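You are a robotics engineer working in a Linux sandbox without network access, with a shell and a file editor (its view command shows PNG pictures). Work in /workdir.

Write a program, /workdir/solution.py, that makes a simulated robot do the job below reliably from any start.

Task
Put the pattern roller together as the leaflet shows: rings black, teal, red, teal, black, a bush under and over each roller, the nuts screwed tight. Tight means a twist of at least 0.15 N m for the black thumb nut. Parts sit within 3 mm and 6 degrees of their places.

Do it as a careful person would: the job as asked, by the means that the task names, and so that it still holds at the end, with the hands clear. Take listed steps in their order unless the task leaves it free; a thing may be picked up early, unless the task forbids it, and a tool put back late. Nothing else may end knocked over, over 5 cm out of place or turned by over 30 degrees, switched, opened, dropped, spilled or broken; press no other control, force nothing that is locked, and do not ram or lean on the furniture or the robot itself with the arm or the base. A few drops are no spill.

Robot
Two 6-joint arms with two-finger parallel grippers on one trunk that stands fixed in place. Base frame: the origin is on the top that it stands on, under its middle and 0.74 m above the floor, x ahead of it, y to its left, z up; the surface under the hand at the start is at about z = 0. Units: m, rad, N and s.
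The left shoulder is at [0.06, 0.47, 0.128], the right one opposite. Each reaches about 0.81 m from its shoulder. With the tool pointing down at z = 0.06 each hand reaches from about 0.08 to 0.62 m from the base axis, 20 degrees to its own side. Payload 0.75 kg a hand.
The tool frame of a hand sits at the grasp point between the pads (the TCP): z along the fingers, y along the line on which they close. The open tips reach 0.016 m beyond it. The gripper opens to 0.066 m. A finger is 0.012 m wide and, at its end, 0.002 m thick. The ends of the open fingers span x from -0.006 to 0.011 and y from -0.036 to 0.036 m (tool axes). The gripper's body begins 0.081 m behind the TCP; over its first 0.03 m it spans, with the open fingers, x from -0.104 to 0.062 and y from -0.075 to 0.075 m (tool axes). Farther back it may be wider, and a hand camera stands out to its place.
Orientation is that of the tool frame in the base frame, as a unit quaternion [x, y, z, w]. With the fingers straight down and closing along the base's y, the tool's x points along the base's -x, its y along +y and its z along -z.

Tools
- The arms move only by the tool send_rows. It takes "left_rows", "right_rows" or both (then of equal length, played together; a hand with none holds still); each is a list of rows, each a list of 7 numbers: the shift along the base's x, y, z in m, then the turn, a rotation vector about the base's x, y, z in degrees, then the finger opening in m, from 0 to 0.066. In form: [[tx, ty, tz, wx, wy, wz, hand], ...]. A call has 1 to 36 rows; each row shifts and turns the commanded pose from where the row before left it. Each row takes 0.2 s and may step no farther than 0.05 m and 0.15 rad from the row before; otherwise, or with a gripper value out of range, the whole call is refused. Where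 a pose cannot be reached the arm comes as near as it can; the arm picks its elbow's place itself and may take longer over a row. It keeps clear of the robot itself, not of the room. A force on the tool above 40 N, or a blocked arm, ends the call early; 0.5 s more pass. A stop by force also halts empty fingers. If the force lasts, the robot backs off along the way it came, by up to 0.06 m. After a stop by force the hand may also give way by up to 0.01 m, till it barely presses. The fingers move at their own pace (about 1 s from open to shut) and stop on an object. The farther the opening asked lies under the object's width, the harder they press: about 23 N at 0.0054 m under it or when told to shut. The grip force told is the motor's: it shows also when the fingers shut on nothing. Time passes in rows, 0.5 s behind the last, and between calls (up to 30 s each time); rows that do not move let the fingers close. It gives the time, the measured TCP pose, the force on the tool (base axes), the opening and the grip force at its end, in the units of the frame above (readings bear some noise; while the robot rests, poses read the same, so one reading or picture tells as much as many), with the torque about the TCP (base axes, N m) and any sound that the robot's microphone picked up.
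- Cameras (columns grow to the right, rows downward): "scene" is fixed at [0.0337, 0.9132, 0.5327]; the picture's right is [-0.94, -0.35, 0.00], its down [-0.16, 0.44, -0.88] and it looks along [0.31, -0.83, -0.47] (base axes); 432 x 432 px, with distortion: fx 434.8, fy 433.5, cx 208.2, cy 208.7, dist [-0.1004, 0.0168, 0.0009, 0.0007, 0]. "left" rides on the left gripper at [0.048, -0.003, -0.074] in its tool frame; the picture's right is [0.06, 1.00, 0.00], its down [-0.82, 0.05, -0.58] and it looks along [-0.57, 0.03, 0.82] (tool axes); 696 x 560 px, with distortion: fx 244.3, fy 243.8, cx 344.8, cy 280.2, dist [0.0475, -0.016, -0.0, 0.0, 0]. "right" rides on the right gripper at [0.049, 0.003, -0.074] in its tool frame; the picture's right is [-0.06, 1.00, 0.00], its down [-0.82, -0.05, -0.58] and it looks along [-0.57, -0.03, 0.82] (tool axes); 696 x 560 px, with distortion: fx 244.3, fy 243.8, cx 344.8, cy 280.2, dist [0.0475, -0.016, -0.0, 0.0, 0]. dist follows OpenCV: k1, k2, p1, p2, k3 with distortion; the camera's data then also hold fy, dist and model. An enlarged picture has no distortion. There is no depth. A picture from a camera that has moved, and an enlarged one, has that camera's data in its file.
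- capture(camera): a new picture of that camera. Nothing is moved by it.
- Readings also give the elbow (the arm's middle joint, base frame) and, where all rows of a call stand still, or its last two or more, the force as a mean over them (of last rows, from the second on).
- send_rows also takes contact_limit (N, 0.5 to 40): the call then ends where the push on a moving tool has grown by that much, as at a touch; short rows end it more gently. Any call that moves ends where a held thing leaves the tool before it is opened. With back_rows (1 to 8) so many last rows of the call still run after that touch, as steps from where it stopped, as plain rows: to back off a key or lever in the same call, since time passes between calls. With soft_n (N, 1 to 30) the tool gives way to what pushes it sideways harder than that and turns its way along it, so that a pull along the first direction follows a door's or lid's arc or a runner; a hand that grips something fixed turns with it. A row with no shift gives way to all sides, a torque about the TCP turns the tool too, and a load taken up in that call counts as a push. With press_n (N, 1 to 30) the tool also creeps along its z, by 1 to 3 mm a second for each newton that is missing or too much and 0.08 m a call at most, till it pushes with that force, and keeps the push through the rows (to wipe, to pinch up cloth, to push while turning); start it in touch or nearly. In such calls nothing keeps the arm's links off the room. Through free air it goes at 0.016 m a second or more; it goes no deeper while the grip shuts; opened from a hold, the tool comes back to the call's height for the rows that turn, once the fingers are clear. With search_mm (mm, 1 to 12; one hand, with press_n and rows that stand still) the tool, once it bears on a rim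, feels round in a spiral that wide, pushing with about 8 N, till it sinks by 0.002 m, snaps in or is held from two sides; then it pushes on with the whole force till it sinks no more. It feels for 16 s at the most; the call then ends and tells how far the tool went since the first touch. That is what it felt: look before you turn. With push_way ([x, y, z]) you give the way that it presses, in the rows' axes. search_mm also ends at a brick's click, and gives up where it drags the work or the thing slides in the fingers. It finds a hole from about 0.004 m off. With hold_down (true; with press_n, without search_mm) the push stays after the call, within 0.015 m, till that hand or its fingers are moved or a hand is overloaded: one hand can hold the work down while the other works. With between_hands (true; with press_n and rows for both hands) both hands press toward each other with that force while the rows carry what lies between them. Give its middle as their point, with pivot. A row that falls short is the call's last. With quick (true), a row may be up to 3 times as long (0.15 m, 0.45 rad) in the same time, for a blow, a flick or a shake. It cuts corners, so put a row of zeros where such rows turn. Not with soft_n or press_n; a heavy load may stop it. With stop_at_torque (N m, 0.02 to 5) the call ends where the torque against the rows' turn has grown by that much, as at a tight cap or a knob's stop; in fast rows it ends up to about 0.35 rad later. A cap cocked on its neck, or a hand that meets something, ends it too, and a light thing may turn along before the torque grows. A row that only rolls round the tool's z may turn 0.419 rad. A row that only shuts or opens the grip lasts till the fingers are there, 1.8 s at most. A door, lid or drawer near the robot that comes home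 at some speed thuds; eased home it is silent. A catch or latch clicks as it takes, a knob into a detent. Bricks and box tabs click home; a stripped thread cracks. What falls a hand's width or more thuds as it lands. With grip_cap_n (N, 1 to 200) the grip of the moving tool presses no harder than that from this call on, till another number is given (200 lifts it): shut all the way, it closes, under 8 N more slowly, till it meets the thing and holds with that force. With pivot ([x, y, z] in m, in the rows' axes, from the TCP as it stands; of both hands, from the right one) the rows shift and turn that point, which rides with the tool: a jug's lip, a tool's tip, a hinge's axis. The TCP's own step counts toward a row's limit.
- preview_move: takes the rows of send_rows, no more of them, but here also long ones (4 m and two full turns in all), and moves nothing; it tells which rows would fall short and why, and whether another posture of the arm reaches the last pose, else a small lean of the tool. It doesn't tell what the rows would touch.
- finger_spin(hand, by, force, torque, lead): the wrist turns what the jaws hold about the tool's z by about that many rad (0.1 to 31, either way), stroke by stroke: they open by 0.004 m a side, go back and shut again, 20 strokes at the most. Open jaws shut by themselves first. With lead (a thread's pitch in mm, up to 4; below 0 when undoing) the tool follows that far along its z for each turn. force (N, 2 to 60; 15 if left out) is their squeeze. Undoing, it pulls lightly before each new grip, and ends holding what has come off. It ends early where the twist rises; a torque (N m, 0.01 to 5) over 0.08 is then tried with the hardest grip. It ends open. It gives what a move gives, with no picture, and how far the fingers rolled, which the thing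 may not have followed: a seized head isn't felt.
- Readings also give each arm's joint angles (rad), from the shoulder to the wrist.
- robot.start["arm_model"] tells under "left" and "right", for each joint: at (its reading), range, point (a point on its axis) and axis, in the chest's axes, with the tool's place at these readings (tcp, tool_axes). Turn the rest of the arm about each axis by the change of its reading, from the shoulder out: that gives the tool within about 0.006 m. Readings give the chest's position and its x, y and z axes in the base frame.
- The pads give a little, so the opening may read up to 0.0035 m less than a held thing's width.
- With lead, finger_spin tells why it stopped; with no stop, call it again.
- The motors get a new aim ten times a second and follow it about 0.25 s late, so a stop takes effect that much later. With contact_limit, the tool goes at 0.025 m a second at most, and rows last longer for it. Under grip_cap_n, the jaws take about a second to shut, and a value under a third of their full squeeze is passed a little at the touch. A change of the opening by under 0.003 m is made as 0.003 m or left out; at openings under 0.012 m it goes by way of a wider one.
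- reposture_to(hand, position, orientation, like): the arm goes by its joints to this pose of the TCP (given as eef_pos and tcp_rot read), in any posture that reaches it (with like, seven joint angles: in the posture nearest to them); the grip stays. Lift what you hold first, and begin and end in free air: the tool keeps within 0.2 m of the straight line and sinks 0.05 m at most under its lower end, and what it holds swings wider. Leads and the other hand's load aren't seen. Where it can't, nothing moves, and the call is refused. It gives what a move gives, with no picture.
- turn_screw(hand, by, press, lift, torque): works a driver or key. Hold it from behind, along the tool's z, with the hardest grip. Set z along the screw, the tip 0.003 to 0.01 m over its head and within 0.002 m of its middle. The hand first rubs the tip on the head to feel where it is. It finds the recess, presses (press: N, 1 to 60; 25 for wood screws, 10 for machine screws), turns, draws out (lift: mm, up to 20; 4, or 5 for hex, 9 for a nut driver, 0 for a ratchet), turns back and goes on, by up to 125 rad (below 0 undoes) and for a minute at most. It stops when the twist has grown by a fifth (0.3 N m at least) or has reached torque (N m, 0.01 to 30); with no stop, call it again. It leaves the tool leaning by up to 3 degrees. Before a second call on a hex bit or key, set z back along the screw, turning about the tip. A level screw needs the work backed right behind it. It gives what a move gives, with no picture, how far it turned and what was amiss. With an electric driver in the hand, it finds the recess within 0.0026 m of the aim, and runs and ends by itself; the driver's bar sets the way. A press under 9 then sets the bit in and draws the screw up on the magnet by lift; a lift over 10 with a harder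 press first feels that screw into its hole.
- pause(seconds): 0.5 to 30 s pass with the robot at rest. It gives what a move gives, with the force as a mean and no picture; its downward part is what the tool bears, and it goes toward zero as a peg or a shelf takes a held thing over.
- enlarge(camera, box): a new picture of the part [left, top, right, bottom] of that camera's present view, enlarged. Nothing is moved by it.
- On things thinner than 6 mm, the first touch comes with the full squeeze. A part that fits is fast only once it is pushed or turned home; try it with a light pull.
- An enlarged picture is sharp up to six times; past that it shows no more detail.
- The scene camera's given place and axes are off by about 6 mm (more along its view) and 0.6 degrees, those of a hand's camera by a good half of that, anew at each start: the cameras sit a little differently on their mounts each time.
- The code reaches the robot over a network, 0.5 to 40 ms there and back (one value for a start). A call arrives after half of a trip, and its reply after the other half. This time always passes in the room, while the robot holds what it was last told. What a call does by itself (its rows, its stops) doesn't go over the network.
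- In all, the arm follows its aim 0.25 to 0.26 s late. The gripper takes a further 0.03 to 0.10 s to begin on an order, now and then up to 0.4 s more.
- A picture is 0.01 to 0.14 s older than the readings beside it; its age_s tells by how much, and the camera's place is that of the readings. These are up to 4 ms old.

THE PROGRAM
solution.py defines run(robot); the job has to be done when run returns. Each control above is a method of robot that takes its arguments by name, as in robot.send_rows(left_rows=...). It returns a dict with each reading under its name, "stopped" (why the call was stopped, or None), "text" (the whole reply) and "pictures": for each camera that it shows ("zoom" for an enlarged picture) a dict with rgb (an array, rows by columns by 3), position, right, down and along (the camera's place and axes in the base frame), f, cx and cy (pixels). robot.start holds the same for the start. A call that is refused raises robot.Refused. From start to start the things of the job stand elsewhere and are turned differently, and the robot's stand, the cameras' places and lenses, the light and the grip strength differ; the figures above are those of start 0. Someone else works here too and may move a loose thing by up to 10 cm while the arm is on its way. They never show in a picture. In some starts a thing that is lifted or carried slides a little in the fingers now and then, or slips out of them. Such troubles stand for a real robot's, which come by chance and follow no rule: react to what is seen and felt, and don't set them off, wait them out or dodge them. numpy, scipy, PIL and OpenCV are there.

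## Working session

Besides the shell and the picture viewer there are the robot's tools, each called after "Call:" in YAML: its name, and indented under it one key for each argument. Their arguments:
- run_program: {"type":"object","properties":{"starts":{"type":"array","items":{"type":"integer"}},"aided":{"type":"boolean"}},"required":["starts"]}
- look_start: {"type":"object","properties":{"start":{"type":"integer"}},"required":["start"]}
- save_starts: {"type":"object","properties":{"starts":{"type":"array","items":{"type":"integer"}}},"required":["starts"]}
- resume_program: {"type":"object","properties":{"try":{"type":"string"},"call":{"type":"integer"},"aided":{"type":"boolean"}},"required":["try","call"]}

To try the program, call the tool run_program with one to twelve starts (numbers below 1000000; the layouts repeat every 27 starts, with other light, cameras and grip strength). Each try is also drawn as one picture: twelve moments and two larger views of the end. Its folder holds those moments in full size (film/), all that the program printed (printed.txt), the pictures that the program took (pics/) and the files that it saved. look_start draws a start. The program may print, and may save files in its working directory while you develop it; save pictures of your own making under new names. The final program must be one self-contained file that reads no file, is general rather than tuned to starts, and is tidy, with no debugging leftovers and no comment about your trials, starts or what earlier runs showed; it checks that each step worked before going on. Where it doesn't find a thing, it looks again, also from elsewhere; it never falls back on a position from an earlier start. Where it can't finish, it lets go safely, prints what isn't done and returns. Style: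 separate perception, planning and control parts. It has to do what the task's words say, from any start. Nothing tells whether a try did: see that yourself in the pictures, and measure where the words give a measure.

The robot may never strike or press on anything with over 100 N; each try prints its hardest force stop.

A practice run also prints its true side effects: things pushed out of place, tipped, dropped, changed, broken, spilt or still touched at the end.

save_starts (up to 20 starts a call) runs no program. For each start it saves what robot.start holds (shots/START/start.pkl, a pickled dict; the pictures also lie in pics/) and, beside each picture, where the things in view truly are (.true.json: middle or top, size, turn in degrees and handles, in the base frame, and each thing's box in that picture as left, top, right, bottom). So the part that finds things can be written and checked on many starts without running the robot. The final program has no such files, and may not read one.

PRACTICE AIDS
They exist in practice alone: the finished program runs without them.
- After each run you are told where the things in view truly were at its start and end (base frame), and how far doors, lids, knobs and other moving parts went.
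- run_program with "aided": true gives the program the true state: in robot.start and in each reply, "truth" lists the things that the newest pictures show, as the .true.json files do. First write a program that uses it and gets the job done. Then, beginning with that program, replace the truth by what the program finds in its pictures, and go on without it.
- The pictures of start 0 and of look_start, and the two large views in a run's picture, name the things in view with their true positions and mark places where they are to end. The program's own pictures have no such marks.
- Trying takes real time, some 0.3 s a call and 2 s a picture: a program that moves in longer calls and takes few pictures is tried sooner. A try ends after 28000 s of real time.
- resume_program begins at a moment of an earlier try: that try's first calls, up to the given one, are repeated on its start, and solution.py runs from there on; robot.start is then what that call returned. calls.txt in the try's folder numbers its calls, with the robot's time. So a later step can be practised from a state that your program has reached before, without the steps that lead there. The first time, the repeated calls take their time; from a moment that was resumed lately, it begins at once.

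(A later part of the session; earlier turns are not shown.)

```bash
cd /workdir && ls && ls src dev runs | head -120 && wc -l src/* && cat dev/main_stub.py && cat dev/lab.py
```

```text
dev
final.py
pics
runs
shots
solution.py
src
start0
dev:
__pycache__
body.py
build.py
cagefit.py
calls.py
dims.py
geo1.py
geo2.py
geo3.py
geo4.py
geo5.py
held.py
kin.py
lab.py
lagfit.py
main_stub.py
mont.py
mv.py
nutstat.py
offline.py
offsetfit.py
poses.pkl
probe.py
quick.pkl
quick.py
refit.py
replay.py
settlestat.py
stat.py
studzoom.py
sub.py
sum.py
surplus.py
sv.py
t158.py
t158b.py
truth.py

runs:
003_start1
004_start8
005_start0
006_start22
007_start2
007_start20
007_start23
008_start25
011_start2
012_start2
013_start2
014_start2
015_start2
016_start2
017_start2
018_start2
019_start2
020_start2
021_start2
022_start2
023_start2
024_start2
025_start2
026_start2
027_start2
028_start108
028_start109
028_start111
028_start115
028_start116
028_start117
029_start136
029_start138
029_start139
029_start142
029_start143
029_start144
029_start148
029_start150
029_start155
029_start159
030_start2
031_start136
031_start139
031_start140
031_start141
031_start143
031_start145
031_start149
031_start152
031_start153
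031_start157
031_start158
031_start160
032_start136
033_start139
033_start158
033_start161
033_start162
033_start163
033_start164
033_start165
033_start166
033_start167
033_start168
033_start169
033_start170
034_start158
035_start171
035_start173
035_start174
035_start175
035_start177
035_start178
035_start181
035_start182
035_start183
035_start185
035_start186
035_start196
   182 src/00_head.py
   155 src/10_arm.py
   256 src/20_fit.py
   257 src/25_shapes.py
    88 src/30_sight.py
   289 src/35_parts.py
   219 src/40_plan.py
   178 src/45_grasp.py
   208 src/50_control.py
   603 src/60_job.py
  2435 total
import sys; sys.path.insert(0,'/workdir/dev')
from lab import *
def main(job):
    job.get_bearings(); mapped(job)
    try: job.clear_round_cage(); job.do(STEPS); job.go_over_nuts()
    finally: job.withdraw()
run=lab(main)
import sys,glob,time,pickle,json
for _f in sorted(glob.glob('/workdir/src/[0-6]*.py')): exec(compile(open(_f).read(),_f,'exec'))
from probe import Log
from PIL import Image
np.set_printoptions(precision=1,suppress=True,linewidth=170)
J=[None]; NPIC=[0]
def note(*a):
    f=lambda x: '%.2f'%x if isinstance(x,float) and abs(x)>=.1 else '%.3f'%x if isinstance(x,float) else str(x)
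    print('%4.0f'%J[0].link.readings['time_s'] if J[0] else '','p%d'%NPIC[0],*map(f,a))
def draw(v,shape,T,img=None,screens=(),reach=3):
    img=(255*(v.rgb/255)**.7).astype(np.uint8) if img is None else img
    s=Sighting(v,shape,T,reach,screens)
    if len(s.points):
        m,w=s.match(T,2.0)
        for u,ww in zip(s.uv,w): cv2.circle(img,tuple(np.round(u*16).astype(int)),16,(0,255,0) if ww>0.3 else (255,0,255),-1,cv2.LINE_AA,4)
    return img
N=[0]
def show(tag,v,*things):
    img=None
    for sh,T in things: img=draw(v,sh,T,img)
    N[0]+=1; Image.fromarray(v.rgb if img is None else img).save(f'v{N[0]:03d}_{tag}.jpg',quality=92)
FITS={}; VIEWS={}
_vo=Hand.view_of
def _view_of(s,pic):
    v=_vo(s,pic); v.pic=pic; v.n=NPIC[0]; return v
Hand.view_of=_view_of
_look=Hand.look
def _lk(s,*a,**k):
    NPIC[0]+=1; v=_look(s,*a,**k)
    VIEWS[v.n]=dict(side=s.side,q=v.q,T=v.T,mount=s.model.mount,opening=v.opening,doubt=s.model.doubt(v.q),load=s.load and (s.load.shape.name,s.load.T.copy())); return v
Hand.look=_lk
_fs=fit_shape
def fit_shape(views,shape,T,prior,reaches,screens=(),expected=None,pivot=None):
    f=_fs(views,shape,T,prior,reaches,screens,expected,pivot)
    v=views[0]
    if J[0] and hasattr(v,'n') and not isinstance(shape,Fingers) and reaches and reaches[-1]<=3:
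        key=(getattr(shape,'name',type(shape).__name__),)+tuple(np.round(T[:3,3]/.04).astype(int)); d=FITS.setdefault(v.n,{})
        if key not in d or d[key][0]<f.score: d[key]=(f.score,f.count,inverse(v.T)@f.T,inverse(v.T)@T)
    return f
SHAPES={s.name:s for s in KIT}; SHAPES.update(Bench=Bench(),Cage=Cage())
def state(job):
    return dict(hands={h.side:{k:getattr(h,k) for k in('model','told_mount','aim','bias','aim_known','wish','heading','opening','held_width')}|dict(load=h.load and (h.load.shape.name,h.load.T.copy())) for h in job.hands},
        loose=[(p.shape.name,p.T,p.merit) for p in job.scene.loose],mounted=[(p.shape.name,p.T,p.merit) for p in job.scene.mounted],parked=[h.side for h in job.parked],calls=len(job.link.robot.log)-1+BASE[0])
BASE=[0]
def restore(job,st):
    for h in job.hands:
        for k,v in st['hands'][h.side].items(): setattr(h,k,v)
        h.load=h.load and Part(SHAPES[h.load[0]],h.load[1])
    job.scene.loose=[Part(SHAPES[n],T,m) for n,T,m in st['loose']]; job.scene.mounted=[Part(SHAPES[n],T,m) for n,T,m in st['mounted']]
    job.parked={h for h in job.hands if h.side in st['parked']}; BASE[0]=st['calls']
_ds=Job.do_step
def _do_step(s,*step):
    k=[i for i,x in enumerate(STEPS) if x==step][0]; st=state(s); pickle.dump(st,open(f'state{k}.pkl','wb')); note('step',k,'call',st['calls'],'cpu %.0f'%time.process_time())
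    return _ds(s,*step)
Job.do_step=_do_step
def mapped(job):
    for sh in KIT: print('  ',sh.name,' '.join('(%.0f,%.0f,%.0f t%.0f m%.2f)'%(*p.place*1e3,tilt_of(sh,p.T)/DEG,p.merit) for p in job.scene.loose if p.shape is sh))
def lab(f,resume=None):
    def run(robot):
        sys.stdout=open('out.txt','w',buffering=1); L=Log(robot)
        if resume:
            d=glob.glob(f'/workdir/runs/{resume[0]}')[0]; first=pickle.load(open(d+'/first.pkl','rb')); L.start={**first,**{k:v for k,v in robot.start.items() if k!='pictures'}}
            L.start['pictures']=first['pictures']
        else: first=robot.start
        pickle.dump(first,open('first.pkl','wb'))
        job=J[0]=Job(L)
        if resume: restore(job,pickle.load(open(d+f'/state{resume[1]}.pkl','rb')))
        try: f(job)
        except Exception:
            import traceback; traceback.print_exc(file=sys.stdout)
        finally:
            note('end','cpu %.0f'%time.process_time()); L.save(); pickle.dump((VIEWS,FITS),open('views.pkl','wb')); pickle.dump(state(job),open('state_end.pkl','wb')); sys.stdout.close(); sys.stdout=sys.__stdout__
    return run
```

```bash
cd /workdir && cat src/60_job.py
```

```text
# ======================================================================================
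# Control: the two arms at the bench
# ======================================================================================

class Workplace:
    """Moves the arms about among the things and keeps the map of them up to date."""

    FIRST_LOOKS = [(0.33, 0.16, 0), (0.28, 0.08, 40), (0.36, 0.1, -40), (0.25, 0.25, -30)]
    TOUR = [((-0.05, 0.14, 0.24), -40, 0), ((0.02, 0.16, 0.22), 40, -10), ((-0.03, 0.06, 0.22), -90, 15), ((0.08, 0.2, 0.2), 90, -10)]
    SPOTS = np.array([(x, y, 0.03) for x in np.arange(-0.22, 0.25, 0.04) for y in np.arange(-0.5, 0.48, 0.04)
                      if LEAFLET.distance(np.array([x, y, 0.03])) > 0.01 and JIG.distance(np.array([x, y, 0.03])) > 0.01])

    def __init__(self, robot):
        self.link, self.scene = Link(robot), Scene()
        self.hands = [Hand(self.link, side) for side in ("left", "right")]
        self.parked = set()

    def other(self, hand):
        return self.hands[hand is self.hands[0]]

    def holder(self):
        return next((hand for hand in self.hands if hand.load), None)

    def note_lost(self, shape, place):
        """Marks where to begin the search for a part."""
        self.scene.loose.append(Part(shape, resting(shape, place, np.eye(3)), 0.0))

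    def park_posture(self, hand):
        return hand.chain.solve(pose((0.25, math.copysign(0.44, hand.chain.shoulder[1]), 0.28), DOWN))

    def other_arm(self, hand):
        """The other arm where it waits while this one works."""
        return arm_solids(self.other(hand).model, self.park_posture(self.other(hand)))

    def space(self, hand, opening=0.0):
        load = load_clusters(hand.load.shape, hand.load.T) if hand.load else ()
        return Space(hand.model, self.scene.solids() + self.other_arm(hand), max(opening, hand.width), load)

    def travel(self, hand, goal, opening=None):
        self.park(self.other(hand))
        self.parked.discard(hand)
        if opening is not None and abs(opening - hand.opening) > 2 * MM and self.space(hand, opening).room([hand.q])[0] > 5 * MM:
            hand.grip(opening)
        hand.swing_to(self.space(hand).route(hand.q, goal))
        if opening is not None and abs(opening - hand.opening) > 2 * MM:
            hand.grip(opening)

    def park(self, hand):
        if hand not in self.parked:
            hand.swing_to(self.space(hand).route(hand.q, self.park_posture(hand)))
            self.parked.add(hand)

    def look(self, hand, points=None, **options):
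        view = hand.look(points, **options)
        view.screens = self.other_arm(hand) + trunk_solids(hand.model)
        if hand.load:
            view.screens += [Placed(solid, hand.model.tool(view.q)) for solid in hand.load.solids]
        return view

    def look_round(self, hand, others=()):
        """Takes a whole picture, and corrects the arm's model and the map by it."""
        view, held = self.look(hand), [hand.load] if hand.load else []
        if register(view, self.scene.screens(view, bench=False)):
            self.scene.review(view)
            for shape in KIT:
                if self.scene.trusted(shape) or self.scene.lacking(shape, held) > 0:
                    self.scene.discover(shape, [view], others, held)
            self.scene.tidy(held)
        return view

    def get_bearings(self):
        """Finds the bench with each hand's camera, learns how the arms truly move, and maps the parts."""
        for hand in self.hands:
            hand.swing_to([self.park_posture(hand)], WIDE_OPEN)
            self.parked.add(hand)
        views = []
        for hand in self.hands:
            own = self.find_bench_with(hand)
            side = math.copysign(1, hand.chain.shoulder[1])
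            for (x, y, z), yaw, pitch in self.TOUR:
                hand.swing_to([hand.posture(pose((x, side * (y + 0.04) - 0.04, z), tool_axes(side * yaw * DEG, pitch * DEG)))])
                own.append(hand.look())
                register(own[-1])
            for view in self.sweep(hand, Hand.look, own):
                register(view)
            hand.model.mount = find_mount(own, hand.told_mount)
            hand.model.restart(hand.model.stand)
            views += [view for view in own if register(view)]
            hand.swing_to([self.park_posture(hand)])
        for view in views:
            view.screens = self.other_arm(view.hand) + trunk_solids(view.hand.model)
        for shape in KIT:
            self.scene.discover(shape, views)

    def find_bench_with(self, hand):
        side, views = math.copysign(1, hand.chain.shoulder[1]), [hand.first_view]
        for x, y, yaw in self.FIRST_LOOKS:
            hand.swing_to([hand.posture(pose((x, side * y, 0.24), tool_axes(side * yaw * DEG)))])
            views.append(hand.look())
            hand.model.mount = find_mount(views, hand.told_mount)
            views[-1].T = hand.model.camera(views[-1].q)
            bench = find_bench(views[-1])
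            if bench:
                hand.model.restart(inverse(pose(bench.T[:3, 3] * (1, 1, 0), about_z(math.atan2(bench.T[1, 0], bench.T[0, 0])))))
                register(views[-1])
                return views[-1:]
        raise Trouble("the bench with the cage wasn't found")

    def sweep(self, hand, look, views):
        """Looks over a hand's side of the bench till all of it has been seen twice. Yields each new view."""
        side = math.copysign(1, hand.chain.shoulder[1])
        spots = self.SPOTS[side * (self.SPOTS[:, 1] + 0.04) > -0.05]
        seen = sum((well_seen(view, spots) for view in views), np.zeros(len(spots)))
        for _ in range(8):
            wanted = np.array([1, 0.3, 0])[np.minimum(seen, 2).astype(int)]
            space = Space(hand.model, self.scene.solids(), WIDE_OPEN)
            q, clear = survey_posture(space, hand.q, spots, wanted, self.scene.screens(), hand.lens)
            if q is None or wanted @ clear < 2.5:
                return
            hand.swing_to(space.route(hand.q, q), WIDE_OPEN)
            seen += clear
            views.append(look(hand))
            yield views[-1]

    def search(self, shape, hands):
        """Looks over the bench again until a part of this shape turns up."""
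        for hand in hands:
            self.travel(hand, self.park_posture(hand), WIDE_OPEN)
            views = []
            for _ in self.sweep(hand, lambda hand: self.look_round(hand, views), views):
                if self.scene.trusted(shape):
                    return
        raise Trouble(f"no {shape.name} was found")

    def examine(self, hand, part):
        """Looks at a part from near by, and from another side if its attitude is in doubt."""
        shape, views, guesses = part.shape, [], [part.T]
        distance = 0.05 + 0.35 * np.ptp(shape.corners, axis=0).max()
        for _ in range(3):
            screens, eyes = self.scene.screens(without=part), [view.eye for view in views]
            self.travel(hand, viewpoint(self.space(hand, WIDE_OPEN), hand.q, part.points, screens, distance, eyes), WIDE_OPEN)
            self.look_round(hand)
            if part.merit == 0:
                break
            views.append(self.look(hand, part.points, finest=shape.finest))
            fits = likeliest_poses(views, shape, guesses, self.scene.screens(views[-1], part))
            note("examine", shape.name, [(round(fit.score, 2), round(tilt_of(shape, fit.T) / DEG)) for fit in fits[:5]], fits and fits[0].T[:3, 3] / MM)
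            if not fits or worth(fits[0]) < 0.3:
                break
            if worth(fits[0]) > (1.0 if shape is NUT else 0.65, 0.56, 0.48)[len(views) - 1]:
                part.T, part.merit = above_ground(shape, fits[0].T, views[-1].eye), worth(fits[0])
                return
            guesses = [fit.T for fit in fits[:3]]
        part.merit = 0.0
        raise Trouble(f"the {shape.name} isn't where it was")

    def measure_load(self, hand, view=None):
        """Finds how the part lies in the fingers."""
        part = hand.load
        if not hand.has_load:
            raise Trouble(f"the {part.shape.name} has slipped out of the fingers")
        view = view or self.look(hand, apply(hand.tool, part.points), finest=part.shape.finest)
        fit = fit_held(view, part.shape, part.T)
        note("held", round(fit.score, 2), fit.count, gap(part.T, fit.T)[:3] / MM, gap(part.T, fit.T)[3:] / DEG)
        if worth(fit) < 0.3:
            raise Trouble(f"the {part.shape.name} can't be made out in the fingers")
        part.T = fit.T

    def take(self, hand, part, pick):
        """Goes to a part, looks once more, grips it and lifts it."""
        to_tool = inverse(pick.hold.held)
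        part.T = part.T @ pick.symmetry
        T = part.T @ to_tool
        part.tried.append(T)
        self.travel(hand, hand.posture(shifted(T, -pick.back * T[:3, 2])), pick.opening)
        view = self.look(hand, part.points, finest=part.shape.finest)
        fit = fit_part([view], part.shape, part.T, 2.5 * MM, self.scene.screens(view, part), 1 * MM, tip=0.02)
        note("before", round(fit.score, 2), fit.count, gap(part.T, fit.T)[:3] / MM, gap(part.T, fit.T)[3:] / DEG)
        if worth(fit) < 0.4:
            raise Trouble(f"the {part.shape.name} isn't where it was")
        part.T = above_ground(part.shape, fit.T, view.eye)
        T = part.T @ to_tool
        hand.settle(shifted(T, -pick.back * T[:3, 2]), 1 * MM, T[:3, 2], PAD)
        hand.slide(T)
        note("at part", (T[:3, :3].T @ gap(T, hand.tool)[:3]) / MM)
        hand.held_width = hand.grip(0)
        note("grip", hand.width / MM, hand.reading("finger_force"))
        if abs(hand.width - pick.hold.width) > 6 * MM:
            hand.grip(pick.opening)
            hand.slide(shifted(T, -pick.back * T[:3, 2]))
            raise Trouble(f"the fingers missed the {part.shape.name}")
        self.scene.loose.remove(part)
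        way_up = part.T[:3, 2] * np.sign(part.T[2, 2]) if lift_of(part) > 0.03 else EZ
        lifted = shifted(T, lift_of(part) * way_up)
        hand.load, part.T, part.failures, part.tried = part, inverse(hand.tool) @ part.T, 0, []
        part.T[1, 3] = pick.hold.held[1, 3]
        hand.slide(lifted)
        self.measure_load(hand)

    def plan_put(self, hand, seat):
        hold = Hold(hand.load.T, hand.width, 0.0)
        return plan_put(hand.model, self.scene.solids() + self.other_arm(hand), hold, seat, hand.q, slack=0.02)

    def let_go(self, hand, T, rise, parts):
        """Opens the fingers, notes the part among these and goes straight up to so far above T."""
        part, hand.load = hand.load, None
        part.T = hand.tool @ part.T
        parts.append(part)
        hand.grip(hand.held_width + LET_GO + 2 * MM)
        hand.slide(shifted(T, rise * EZ))
        note("left", gap(shifted(T, rise * EZ), hand.tool)[:3] / MM)
        return part

    def put_down(self, hand, seats):
        """Puts the held part on the first of these seats on the board that the arm can manage and that is seen to be free."""
        part = hand.load
        for seat in seats:
            put = self.plan_put(hand, seat)
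            if put is None:
                continue
            over, spot = shifted(put.pose @ inverse(part.T), seat.hover * EZ), apply(put.pose, part.shape.corners)
            self.travel(hand, inspection_posture(self.space(hand), over, spot, part.solids, hand.present_lens()))
            self.look_round(hand)
            self.measure_load(hand)
            T = put.pose @ inverse(part.T)
            if self.space(hand, hand.width + LET_GO).room([hand.posture(shifted(T, put.release * EZ))], floors=False)[0] > 0:
                self.travel(hand, hand.posture(shifted(T, seat.hover * EZ)))
                hand.settle(shifted(T, seat.hover * EZ), 3 * MM)
                hand.slide(shifted(T, put.release * EZ))
                self.let_go(hand, T, seat.hover, self.scene.loose)
                part.T = resting(part.shape, put.pose[:3, 3], put.pose[:3, :3] if tilt_of(part.shape, put.pose) > 0.6 else np.eye(3))
                return
        raise Trouble(f"there is nowhere to put the {part.shape.name} down")

    def set_aside(self, hand):
        """Puts the held part down on the board, upright if it can."""
        part = hand.load
        spots = free_spots(self.scene, part, [hand.model])
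        ways = [LYING] if part.shape is HANDLE else [UPRIGHT, LYING]
        self.put_down(hand, [board_seat(part.shape, spot, tilts) for tilts in ways for spot in spots[:4]])


# ======================================================================================
# The job
# ======================================================================================

def stacked(stud, bottom, *shapes):
    levels = bottom + np.cumsum([0] + [shape.height for shape in shapes])
    return [(shape, stud, level) for shape, level in zip(shapes, levels)]


ROLLER_BOTTOM, ROLLER_TOP = CAGE_FLOOR + BUSH.height, CAGE_FLOOR + BUSH.height + FOAM.height
STEPS = [(BUSH, END_ROD, CAGE_FLOOR), (BUSH, MIDDLE_ROD, CAGE_FLOOR),
         *stacked(END_ROD, ROLLER_BOTTOM, BLACK_RING, TEAL_RING, RED_RING, TEAL_RING, BLACK_RING),
         (FOAM, MIDDLE_ROD, ROLLER_BOTTOM), (BUSH, END_ROD, ROLLER_TOP), (BUSH, MIDDLE_ROD, ROLLER_TOP),
         (HANDLE, POST, CAGE_FLOOR), (PLATE, MIDDLE_ROD, SHOULDER),
         *[(NUT, stud, PLATE_TOP) for stud in (MIDDLE_ROD, END_ROD, POST)]]
WRIST_END, FINGERTIPS, TIGHT = 2.8, 16 * MM * EZ, 0.15
NUT_OPENING, ABOVE_NUT = NUT.width + 13 * MM, 15 * MM * EZ
STUD_NAMES = {END_ROD: "end rod", MIDDLE_ROD: "middle rod", POST: "square post"}


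class Job(Workplace):
    def __init__(self, robot):
        super().__init__(robot)
        self.steps_done, self.attempt, self.worker = 0, 0, None
        self.tightened = {}  # nut: the hand that turned it, and the middle of its seat as that hand found it

    def plan(self, hand, part, seat):
        choice = [SPINNING_HOLD] if part.shape is NUT and seat.stud is not None else None
        return plan_transfer(hand.model, self.scene, self.other_arm(hand), part, seat, hand.q, choice)

    def best_plan(self, part, seat):
        plans = [(self.plan(hand, part, seat), hand) for hand in self.hands]
        return min((plan for plan in plans if plan[0]), key=lambda plan: plan[0].cost + 0.15 * (plan[1] in self.parked), default=None)

    def nearest_hands(self, place):
        return sorted(self.hands, key=lambda hand: norm(hand.model.links(hand.q)[0] - place))

    def fetch(self, shape, seat):
        """Takes a part so that it can go on its seat, setting it down elsewhere first if need be. Returns the hand."""
        for _ in range(4):
            if not self.scene.trusted(shape):
                self.search(shape, self.nearest_hands(next((part.place for part in self.scene.loose if part.shape is shape), EY)))
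            options = [(part, self.best_plan(part, seat)) for part in self.scene.trusted(shape)]
            part, plan = min(options, key=lambda option: option[0].failures + 0.6 * (option[1] is None)
< truncated lines 289-318 >
...STEPS]
        rollers = [solid for shape, seat in seats if shape in (*RINGS, FOAM) for solid in Part(shape, seat.poses[0][0]).solids]
        for part in [part for part in self.scene.loose if JIG.distance(part.place) < 0.08 and part.shape not in (PLATE, HANDLE)]:
            if not any(plan_pick(hand.model, self.scene.solids() + rollers, part, hold, hand.q, 3 * MM)
                       for hold in holds(part.shape) for hand in self.hands):
                with contextlib.suppress(Trouble):
                    self.examine(self.nearest_hands(part.place)[0], part)
                    self.restage(part, dict(seats)[part.shape])

    def can_finish_from(self, part, spot, seat):
        was, part.T = part.T, resting(part.shape, spot, np.eye(3))
        plan = self.best_plan(part, seat)
        part.T = was
        return plan is not None

    def line_up(self, hand, seat):
        """Brings the held part over its stud by sight. Returns the tool's pose at the seat, and the put."""
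        part, put = hand.load, self.plan_put(hand, seat)
        if put is None:
            raise Trouble(f"the {part.shape.name} is held so that it can't go on")
        over = shifted(put.pose @ inverse(part.T), seat.hover * EZ)
        stud = np.array([(0, seat.stud, z) for z in (SHOULDER + 4 * MM, TIP)])
        self.travel(hand, inspection_posture(self.space(hand), over, stud, part.solids, hand.present_lens()))
        self.look_round(hand)
        tip = np.array([(0, seat.stud, z) for z in (SHOULDER - 0.01, TIP)])
        view = self.look(hand, np.vstack([tip, apply(hand.tool, part.points)]), finest=0.8 * part.shape.finest)
        self.measure_load(hand, view)
        view.screens = [Placed(solid, hand.model.tool(view.q)) for solid in part.solids]
        cage = fit_cage(view, self.scene.screens(view, bench=False))
        note("cage", round(cage.score, 2), cage.count, (apply(cage.T, tip[1]) - tip[1]) / MM, turn_vector(cage.T[:3, :3]) / DEG)
        T = (cage.T if worth(cage) > 0.3 else pose()) @ put.pose @ inverse(part.T)
        over = shifted(T, seat.hover * EZ)
        self.travel(hand, self.space(hand).raised(hand.posture(over), 14 * MM))
        note("above", gap(over, hand.tool)[:3] / MM)
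        hand.settle(over, 0.5 * MM, point=apply(part.T, -part.shape.height / 2 * EZ))
        return T, put

    def feel_down(self, hand, T, rise):
        """Lowers the tool to so far above T; where the part catches, rubs it in. Returns T, moved to where it went in."""
        for attempt in range(7):
            if attempt:
                hand.rub(shifted(T, (rise + short - 4.5 * MM) * EZ), (2.2 + 0.3 * attempt) * MM, np.array([0, 90]) * DEG + 0.6 * attempt)
            hand.slide(shifted(T, rise * EZ), 4 * MM)
            off = hand.tool[:3, 3] - T[:3, 3]
            short = off[2] - rise
            note("down", (off - rise * EZ) / MM, hand.reading("wrist_force"))
            if norm(off[:2]) > 7 * MM:
                break
            if short < 4.5 * MM:
                return shifted(T, off * (0.7, 0.7, 0)) if attempt else T
        raise Trouble(f"the {hand.load.shape.name} didn't go on")

    def slide_home(self, hand, T, release):
        """Lowers a threaded part in stages to so far above T. Where it binds, lines up anew by how it lies in the fingers."""
        for _ in range(10):
            rise = max(release, hand.tool[2, 3] - T[2, 3] - 25 * MM)
            hand.slide(shifted(T, rise * EZ), 10 * MM)
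            short = hand.tool[2, 3] - T[2, 3] - rise
            note("seat", gap(shifted(T, rise * EZ), hand.tool)[:3] / MM, hand.reading("wrist_force"), rise / MM)
            if short > 9 * MM:
                hand.slide(shifted(T, (rise + short + 3 * MM) * EZ))
                goal = T @ hand.load.T
                self.measure_load(hand)
                T = goal @ inverse(hand.load.T)
            elif rise == release:
                if short > 3 * MM:
                    hand.slide(shifted(T, (rise - short) * EZ))
                break
        return T

    def thread_on(self, hand, seat):
        T, put = self.line_up(hand, seat)
        past_tip = seat.hover - 16 * MM
        try:
            for rise in [past_tip] * int(past_tip > seat.entered + 4 * MM) + [seat.entered]:
                T = self.feel_down(hand, T, rise)
        except Trouble:
            if hand.has_load:
                hand.slide(shifted(T, (seat.hover + 6 * MM) * EZ))
                raise
        hand.load.felt_on = hand.has_load
        if hand.has_load and put.release < seat.entered:
            with contextlib.suppress(Trouble):
                T = self.slide_home(hand, T, put.release)
        self.let_go(hand, T, seat.hover, self.scene.mounted).T = put.pose

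    def check_seated(self, hand, part):
        """Makes sure that a part sits where it belongs, if need be from other sides and with the other hand's camera."""
        eyes, best = [], 0.0
        for looker in (hand, hand, hand, self.other(hand)):
            with contextlib.suppress(Trouble):
                if eyes:
                    screens = self.scene.screens(without=part)
                    self.travel(looker, viewpoint(self.space(looker, WIDE_OPEN), looker.q, part.points, screens, 0.08, eyes), WIDE_OPEN)
                    self.look_round(looker)
                view = self.look(looker, part.points, finest=part.shape.finest)
                eyes.append(view.eye)
                fit = fit_part([view], part.shape, part.T, 2.5 * MM, self.scene.screens(view, part), tip=0.03)
                note("seated", round(fit.score, 2), fit.count, gap(part.T, fit.T)[:3] / MM, gap(part.T, fit.T)[3:] / DEG)
                if worth(fit) > 0.45 and norm(fit.T[:3, 3] - part.place - 1.5 * MM * EZ) < 4 * MM:
                    return
                best = max(best, worth(fit))
        if not part.felt_on or (best < 0.2 and not part.shape.pale):
            self.give_up_on(part)
            raise Trouble(f"the {part.shape.name} isn't on the cage")
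        if best > 0.55:
            raise Trouble(f"the {part.shape.name} isn't on its seat")
        print(f"The {part.shape.name} was felt to go on, but can't be made out there.")

    def give_up_on(self, part):
        self.scene.mounted.remove(part)
        self.tightened.pop(part, None)
        self.note_lost(part.shape, part.place)

    def has_caught(self, hand, stud):
        """Whether a picture shows the held nut right over its stud."""
        view = self.look(hand, (0, stud, PLATE_TOP) + revolved([(0.03, 0)], 8), finest=0.8 * NUT.finest)
        self.measure_load(hand, view)
        foot = apply(hand.model.tool(view.q) @ hand.load.T, -NUT.height / 2 * EZ)
        return nut_offset(view, foot, stud, [part.place for part in self.tightened]) < (2.7 + 0.15 * self.attempt) * MM

    def start_nut(self, hand, seat):
        """Presses the held nut on its stud, gives it the first turn, and lets go if it has caught. Returns the middle of its seat."""
        T, put = self.line_up(hand, seat)
        part, foot = hand.load, apply(T @ hand.load.T, -NUT.height / 2 * EZ)
        hand.slide(shifted(T, 2 * MM * EZ), 3 * MM)
        note("on stud", (apply(hand.tool @ part.T, -NUT.height / 2 * EZ) - foot) / MM, hand.q[5])
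        try:
            hand.roll(WRIST_END, 0.25)
            note("started", (apply(hand.tool, FINGERTIPS) - foot) / MM)
            if not self.has_caught(hand, seat.stud):
                raise Trouble("the thumb nut has missed its stud")
        except Trouble:
            with contextlib.suppress(Trouble):
                hand.roll(-WRIST_END - 0.1, 0.25)
            hand.slide(shifted(hand.model.tool(hand.wish), 20 * MM * EZ), 4 * MM)
            raise
        hand.load, part.T = None, put.pose
        self.scene.mounted.append(part)
        self.leave_nut(hand)
        return foot

    def leave_nut(self, hand):
        hand.grip(NUT_OPENING)
        hand.slide(shifted(hand.model.tool(hand.wish), ABOVE_NUT))

    def return_to_nut(self, hand, part):
        """Brings the open fingers over a nut that is on its stud. Returns the middle of its seat."""
        foot = part.place - NUT.height / 2 * EZ
        poses = [pose(foot + FINGERTIPS + ABOVE_NUT + 10 * MM * EZ, R @ DOWN) for R in BEARINGS]
        postures = [q for q in map(hand.model.solve, poses) if q is not None]
        if not postures:
            raise Trouble(f"the {hand.side} hand can't reach the nut")
        self.travel(hand, min(postures, key=lambda q: abs(q[5] + WRIST_END)), NUT_OPENING)
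        self.look_round(hand)
        if part in self.tightened:
            return self.tightened[part][1]
        view = self.look(hand, part.points, finest=NUT.finest)
        fit = fit_part([view], NUT, shifted(part.T, 4 * MM * EZ), 3 * MM, self.scene.screens(view, part), tip=0.05)
        note("nut again", round(fit.score, 2), fit.count, gap(part.T, fit.T)[:3] / MM)
        if worth(fit) > 0.35:
            return foot + (fit.T[:3, 3] - part.place) * (0.5, 0.5, 0)
        self.give_up_on(part)
        raise Trouble("the thumb nut isn't on its stud")

    def grip_nut(self, hand, tips, inset):
        """From above a nut, grips it with the fingertips at this point, and so far toward the pads' middle from the wrist's axis."""
        R = hand.model.tool(hand.wish)[:3, :3]
        T = pose(tips + FINGERTIPS - inset * R[:, 0], swing(R[:, 2], -EZ) @ R)
        hand.settle(shifted(T, ABOVE_NUT), 1.2 * MM)
        hand.slide(T)
        short = hand.tool[2, 3] - T[2, 3]
        if abs(short) > 1.5 * MM:
            hand.slide(shifted(T, -0.8 * np.clip(short, -5 * MM, 5 * MM) * EZ))
        note("at nut", 0, short / MM, (apply(hand.tool, FINGERTIPS) - tips) / MM)
        return abs(hand.grip(0) - NUT.width) < 6 * MM

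    def turn_nut(self, hand, twists, free_step):
        """One stroke, in steps that are short where the nut resists. Adds the twists felt, and tells whether they show it tight."""
        while hand.wish[5] < WRIST_END:
            step = free_step if free_step > WRIST_END or max(twists[-2:]) < 0.5 * TIGHT else 0.1
            try:
                twists.append(hand.roll(min(WRIST_END, hand.wish[5] + step)) - np.median(hand.idle_twists))
            except Trouble:
                if max(twists[-10:]) > 1.65 * TIGHT:
                    return True
                raise
            if np.mean(sorted(twists[-10:])[-3:]) > 1.65 * TIGHT or np.median(twists[-20:]) > 1.3 * TIGHT:
                return True
        return False

    def tighten(self, hand, part, foot, quick_strokes):
        """Turns a nut stroke by stroke till it is tight. The twist doesn't count where the fingertips may rub on the plate."""
        twists, (step, inset) = [0.0] * 20, (0.15, 2.5 * MM) if part in self.tightened else (0.4, 0.6 * MM)
        for stroke in range(12):
            hand.idle_twists.append(hand.roll(-WRIST_END))
            quick_strokes *= twists[-1] < 0.8 * TIGHT
            try:
                if not self.grip_nut(hand, foot + (7 + max(0, quick_strokes - stroke)) * MM * EZ, inset):
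                    raise Trouble("the fingers missed the thumb nut")
                if self.turn_nut(hand, twists, 2 * WRIST_END if stroke < quick_strokes else step):
                    if apply(hand.tool, FINGERTIPS)[2] > foot[2] + 4 * MM:
                        part.felt_on, self.tightened[part] = True, (hand, foot)
                        return
                    twists += [0.0] * 20
            finally:
                note("turned", stroke, np.median(hand.idle_twists), (np.array(twists[20:][-14:]) * 100).astype(int), hand.wish[5], hand.width / MM, (apply(hand.tool, FINGERTIPS) - foot) / MM)
                self.leave_nut(hand)
        raise Trouble("the thumb nut doesn't get tight")

    def persist(self, task, action):
        """Repeats an action till it works out."""
        for self.attempt in range(12):
            try:
                return action()
            except Trouble as trouble:
                print(f"{task}: {trouble}")
                self.recover()
        raise Trouble(f"one step kept failing ({task})")

    def mount(self, seat, shape, count):
        """Puts a part on its seat as the one after so many others, going on from where an earlier attempt ended."""
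        if len(self.scene.mounted) == count:
            self.worker = self.holder() or self.fetch(shape, seat)
            if shape is NUT:
                foot = self.start_nut(self.worker, seat)
                self.tighten(self.worker, self.scene.mounted[-1], foot, quick_strokes=3)
            else:
                self.thread_on(self.worker, seat)
        elif shape is NUT:
            self.tighten_again(self.worker, self.scene.mounted[-1])
        self.check_seated(self.worker, self.scene.mounted[-1])

    def tighten_again(self, hand, part):
        self.tighten(hand, part, self.return_to_nut(hand, part), quick_strokes=0)

    def do_step(self, shape, stud, bottom):
        seat, count = stud_seat(shape, stud, bottom), len(self.scene.mounted)
        self.persist(f"{shape.name}, {STUD_NAMES[stud]}", lambda: self.mount(seat, shape, count))

    def go_over_nuts(self):
        """Tightening a nut may ease those before it, so these are tried once more."""
        for part, (hand, _) in list(self.tightened.items())[:-1]:
            note("== again", part.place / MM)
            self.persist("going over the nuts", lambda: self.tighten_again(hand, part))

    def recover(self):
        """Notes a part that has left the fingers, and sets one down that has failed twice as it is held."""
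        hand = self.holder()
        if hand and not hand.has_load:
            self.note_lost(hand.load.shape, hand.tool[:3, 3])
            hand.load = None
        elif hand:
            hand.load.failures += 1
            if hand.load.failures > 1:
                with contextlib.suppress(Trouble):
                    self.set_aside(hand)

    def do(self, steps):
        for step in steps:
            note("==", step[0].name, STUD_NAMES[step[1]])
            self.do_step(*step)
            self.steps_done += 1

    def withdraw(self):
        """Sets down what is still held, and takes both hands clear."""
        for hand in sorted(self.hands, key=lambda hand: hand in self.parked):
            for action in (self.set_aside,) * bool(hand.load and hand.has_load) + (self.park,):
                try:
                    action(hand)
                except Trouble as trouble:
                    print(f"Withdrawing the {hand.side} hand: {trouble}")


def run(robot):
    job = Job(robot)
    try:
        job.get_bearings()
        job.clear_round_cage()
        job.do(STEPS)
        job.go_over_nuts()
        print("The pattern roller is assembled.")
    except Trouble as trouble:
        missing = ", ".join(f"{shape.name} ({STUD_NAMES[stud]})" for shape, stud, _ in STEPS[job.steps_done:])
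        print(f"Stopped because {trouble}. Not done: {missing or 'the last check of the nuts'}.")
    job.withdraw()
```

```bash
cd /workdir && sed -n 283,322p src/60_job.py; python dev/build.py solution.py; ls -la solution.py final.py
```

```text
        """Takes a part so that it can go on its seat, setting it down elsewhere first if need be. Returns the hand."""
        for _ in range(4):
            if not self.scene.trusted(shape):
                self.search(shape, self.nearest_hands(next((part.place for part in self.scene.loose if part.shape is shape), EY)))
            options = [(part, self.best_plan(part, seat)) for part in self.scene.trusted(shape)]
            part, plan = min(options, key=lambda option: option[0].failures + 0.6 * (option[1] is None)
                             + 2 * max(0.0, 0.65 - option[0].merit) + norm(option[0].place))
            part.failures += 1
            self.examine(plan[1] if plan else self.nearest_hands(part.place)[0], part)
            plan = self.best_plan(part, seat)
            if plan:
                note("plan", plan[1].side, round(plan[0].cost, 2), plan[0].hold.held[:3, 2], plan[0].opening, plan[0].back)
                self.take(plan[1], part, plan[0])
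                return plan[1]
            self.restage(part, seat)
        raise Trouble(f"no {shape.name} could be taken the right way")

    def restage(self, part, seat):
        """Moves a part to where it can be taken the right way, or at least turns it a step toward upright."""
        stages = [(LYING, False)] if part.shape is HANDLE else [(UPRIGHT, True), (UPRIGHT, False), (LYING, False)]
        for (tilts, last), hand in itertools.product(stages, self.nearest_hands(part.place)):
            spots = free_spots(self.scene, part, [each.model for each in (self.hands if last else [hand])])
            seats = [board_seat(part.shape, spot, tilts) for spot in spots if not last or self.can_finish_from(part, spot, seat)]
            for k, stage in enumerate(seats[:3]):
                pick = self.plan(hand, part, stage)
                if pick:
                    note("restage", hand.side, tilts[0], last, stage.poses[0][0][:3, 3] / MM, round(pick.cost, 2), pick.hold.held[:3, 2])
                    self.take(hand, part, pick)
                    self.put_down(hand, seats[k:])
                    part.failures = -1
                    return
        raise Trouble(f"the {part.shape.name} can't be gripped where it lies")

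    def clear_round_cage(self):
        """Moves away the parts that the rollers would shut in."""
        seats = [(shape, stud_seat(shape, stud, bottom)) for shape, stud, bottom in STEPS]
        rollers = [solid for shape, seat in seats if shape in (*RINGS, FOAM) for solid in Part(shape, seat.poses[0][0]).solids]
        for part in [part for part in self.scene.loose if JIG.distance(part.place) < 0.08 and part.shape not in (PLATE, HANDLE)]:
            if not any(plan_pick(hand.model, self.scene.solids() + rollers, part, hold, hand.q, 3 * MM)
                       for hold in holds(part.shape) for hand in self.hands):
lines 2413 longest 147
-rw-r--r-- 1 agent agent 120061 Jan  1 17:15 final.py
-rw-r--r-- 1 agent agent 120061 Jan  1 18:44 solution.py
```

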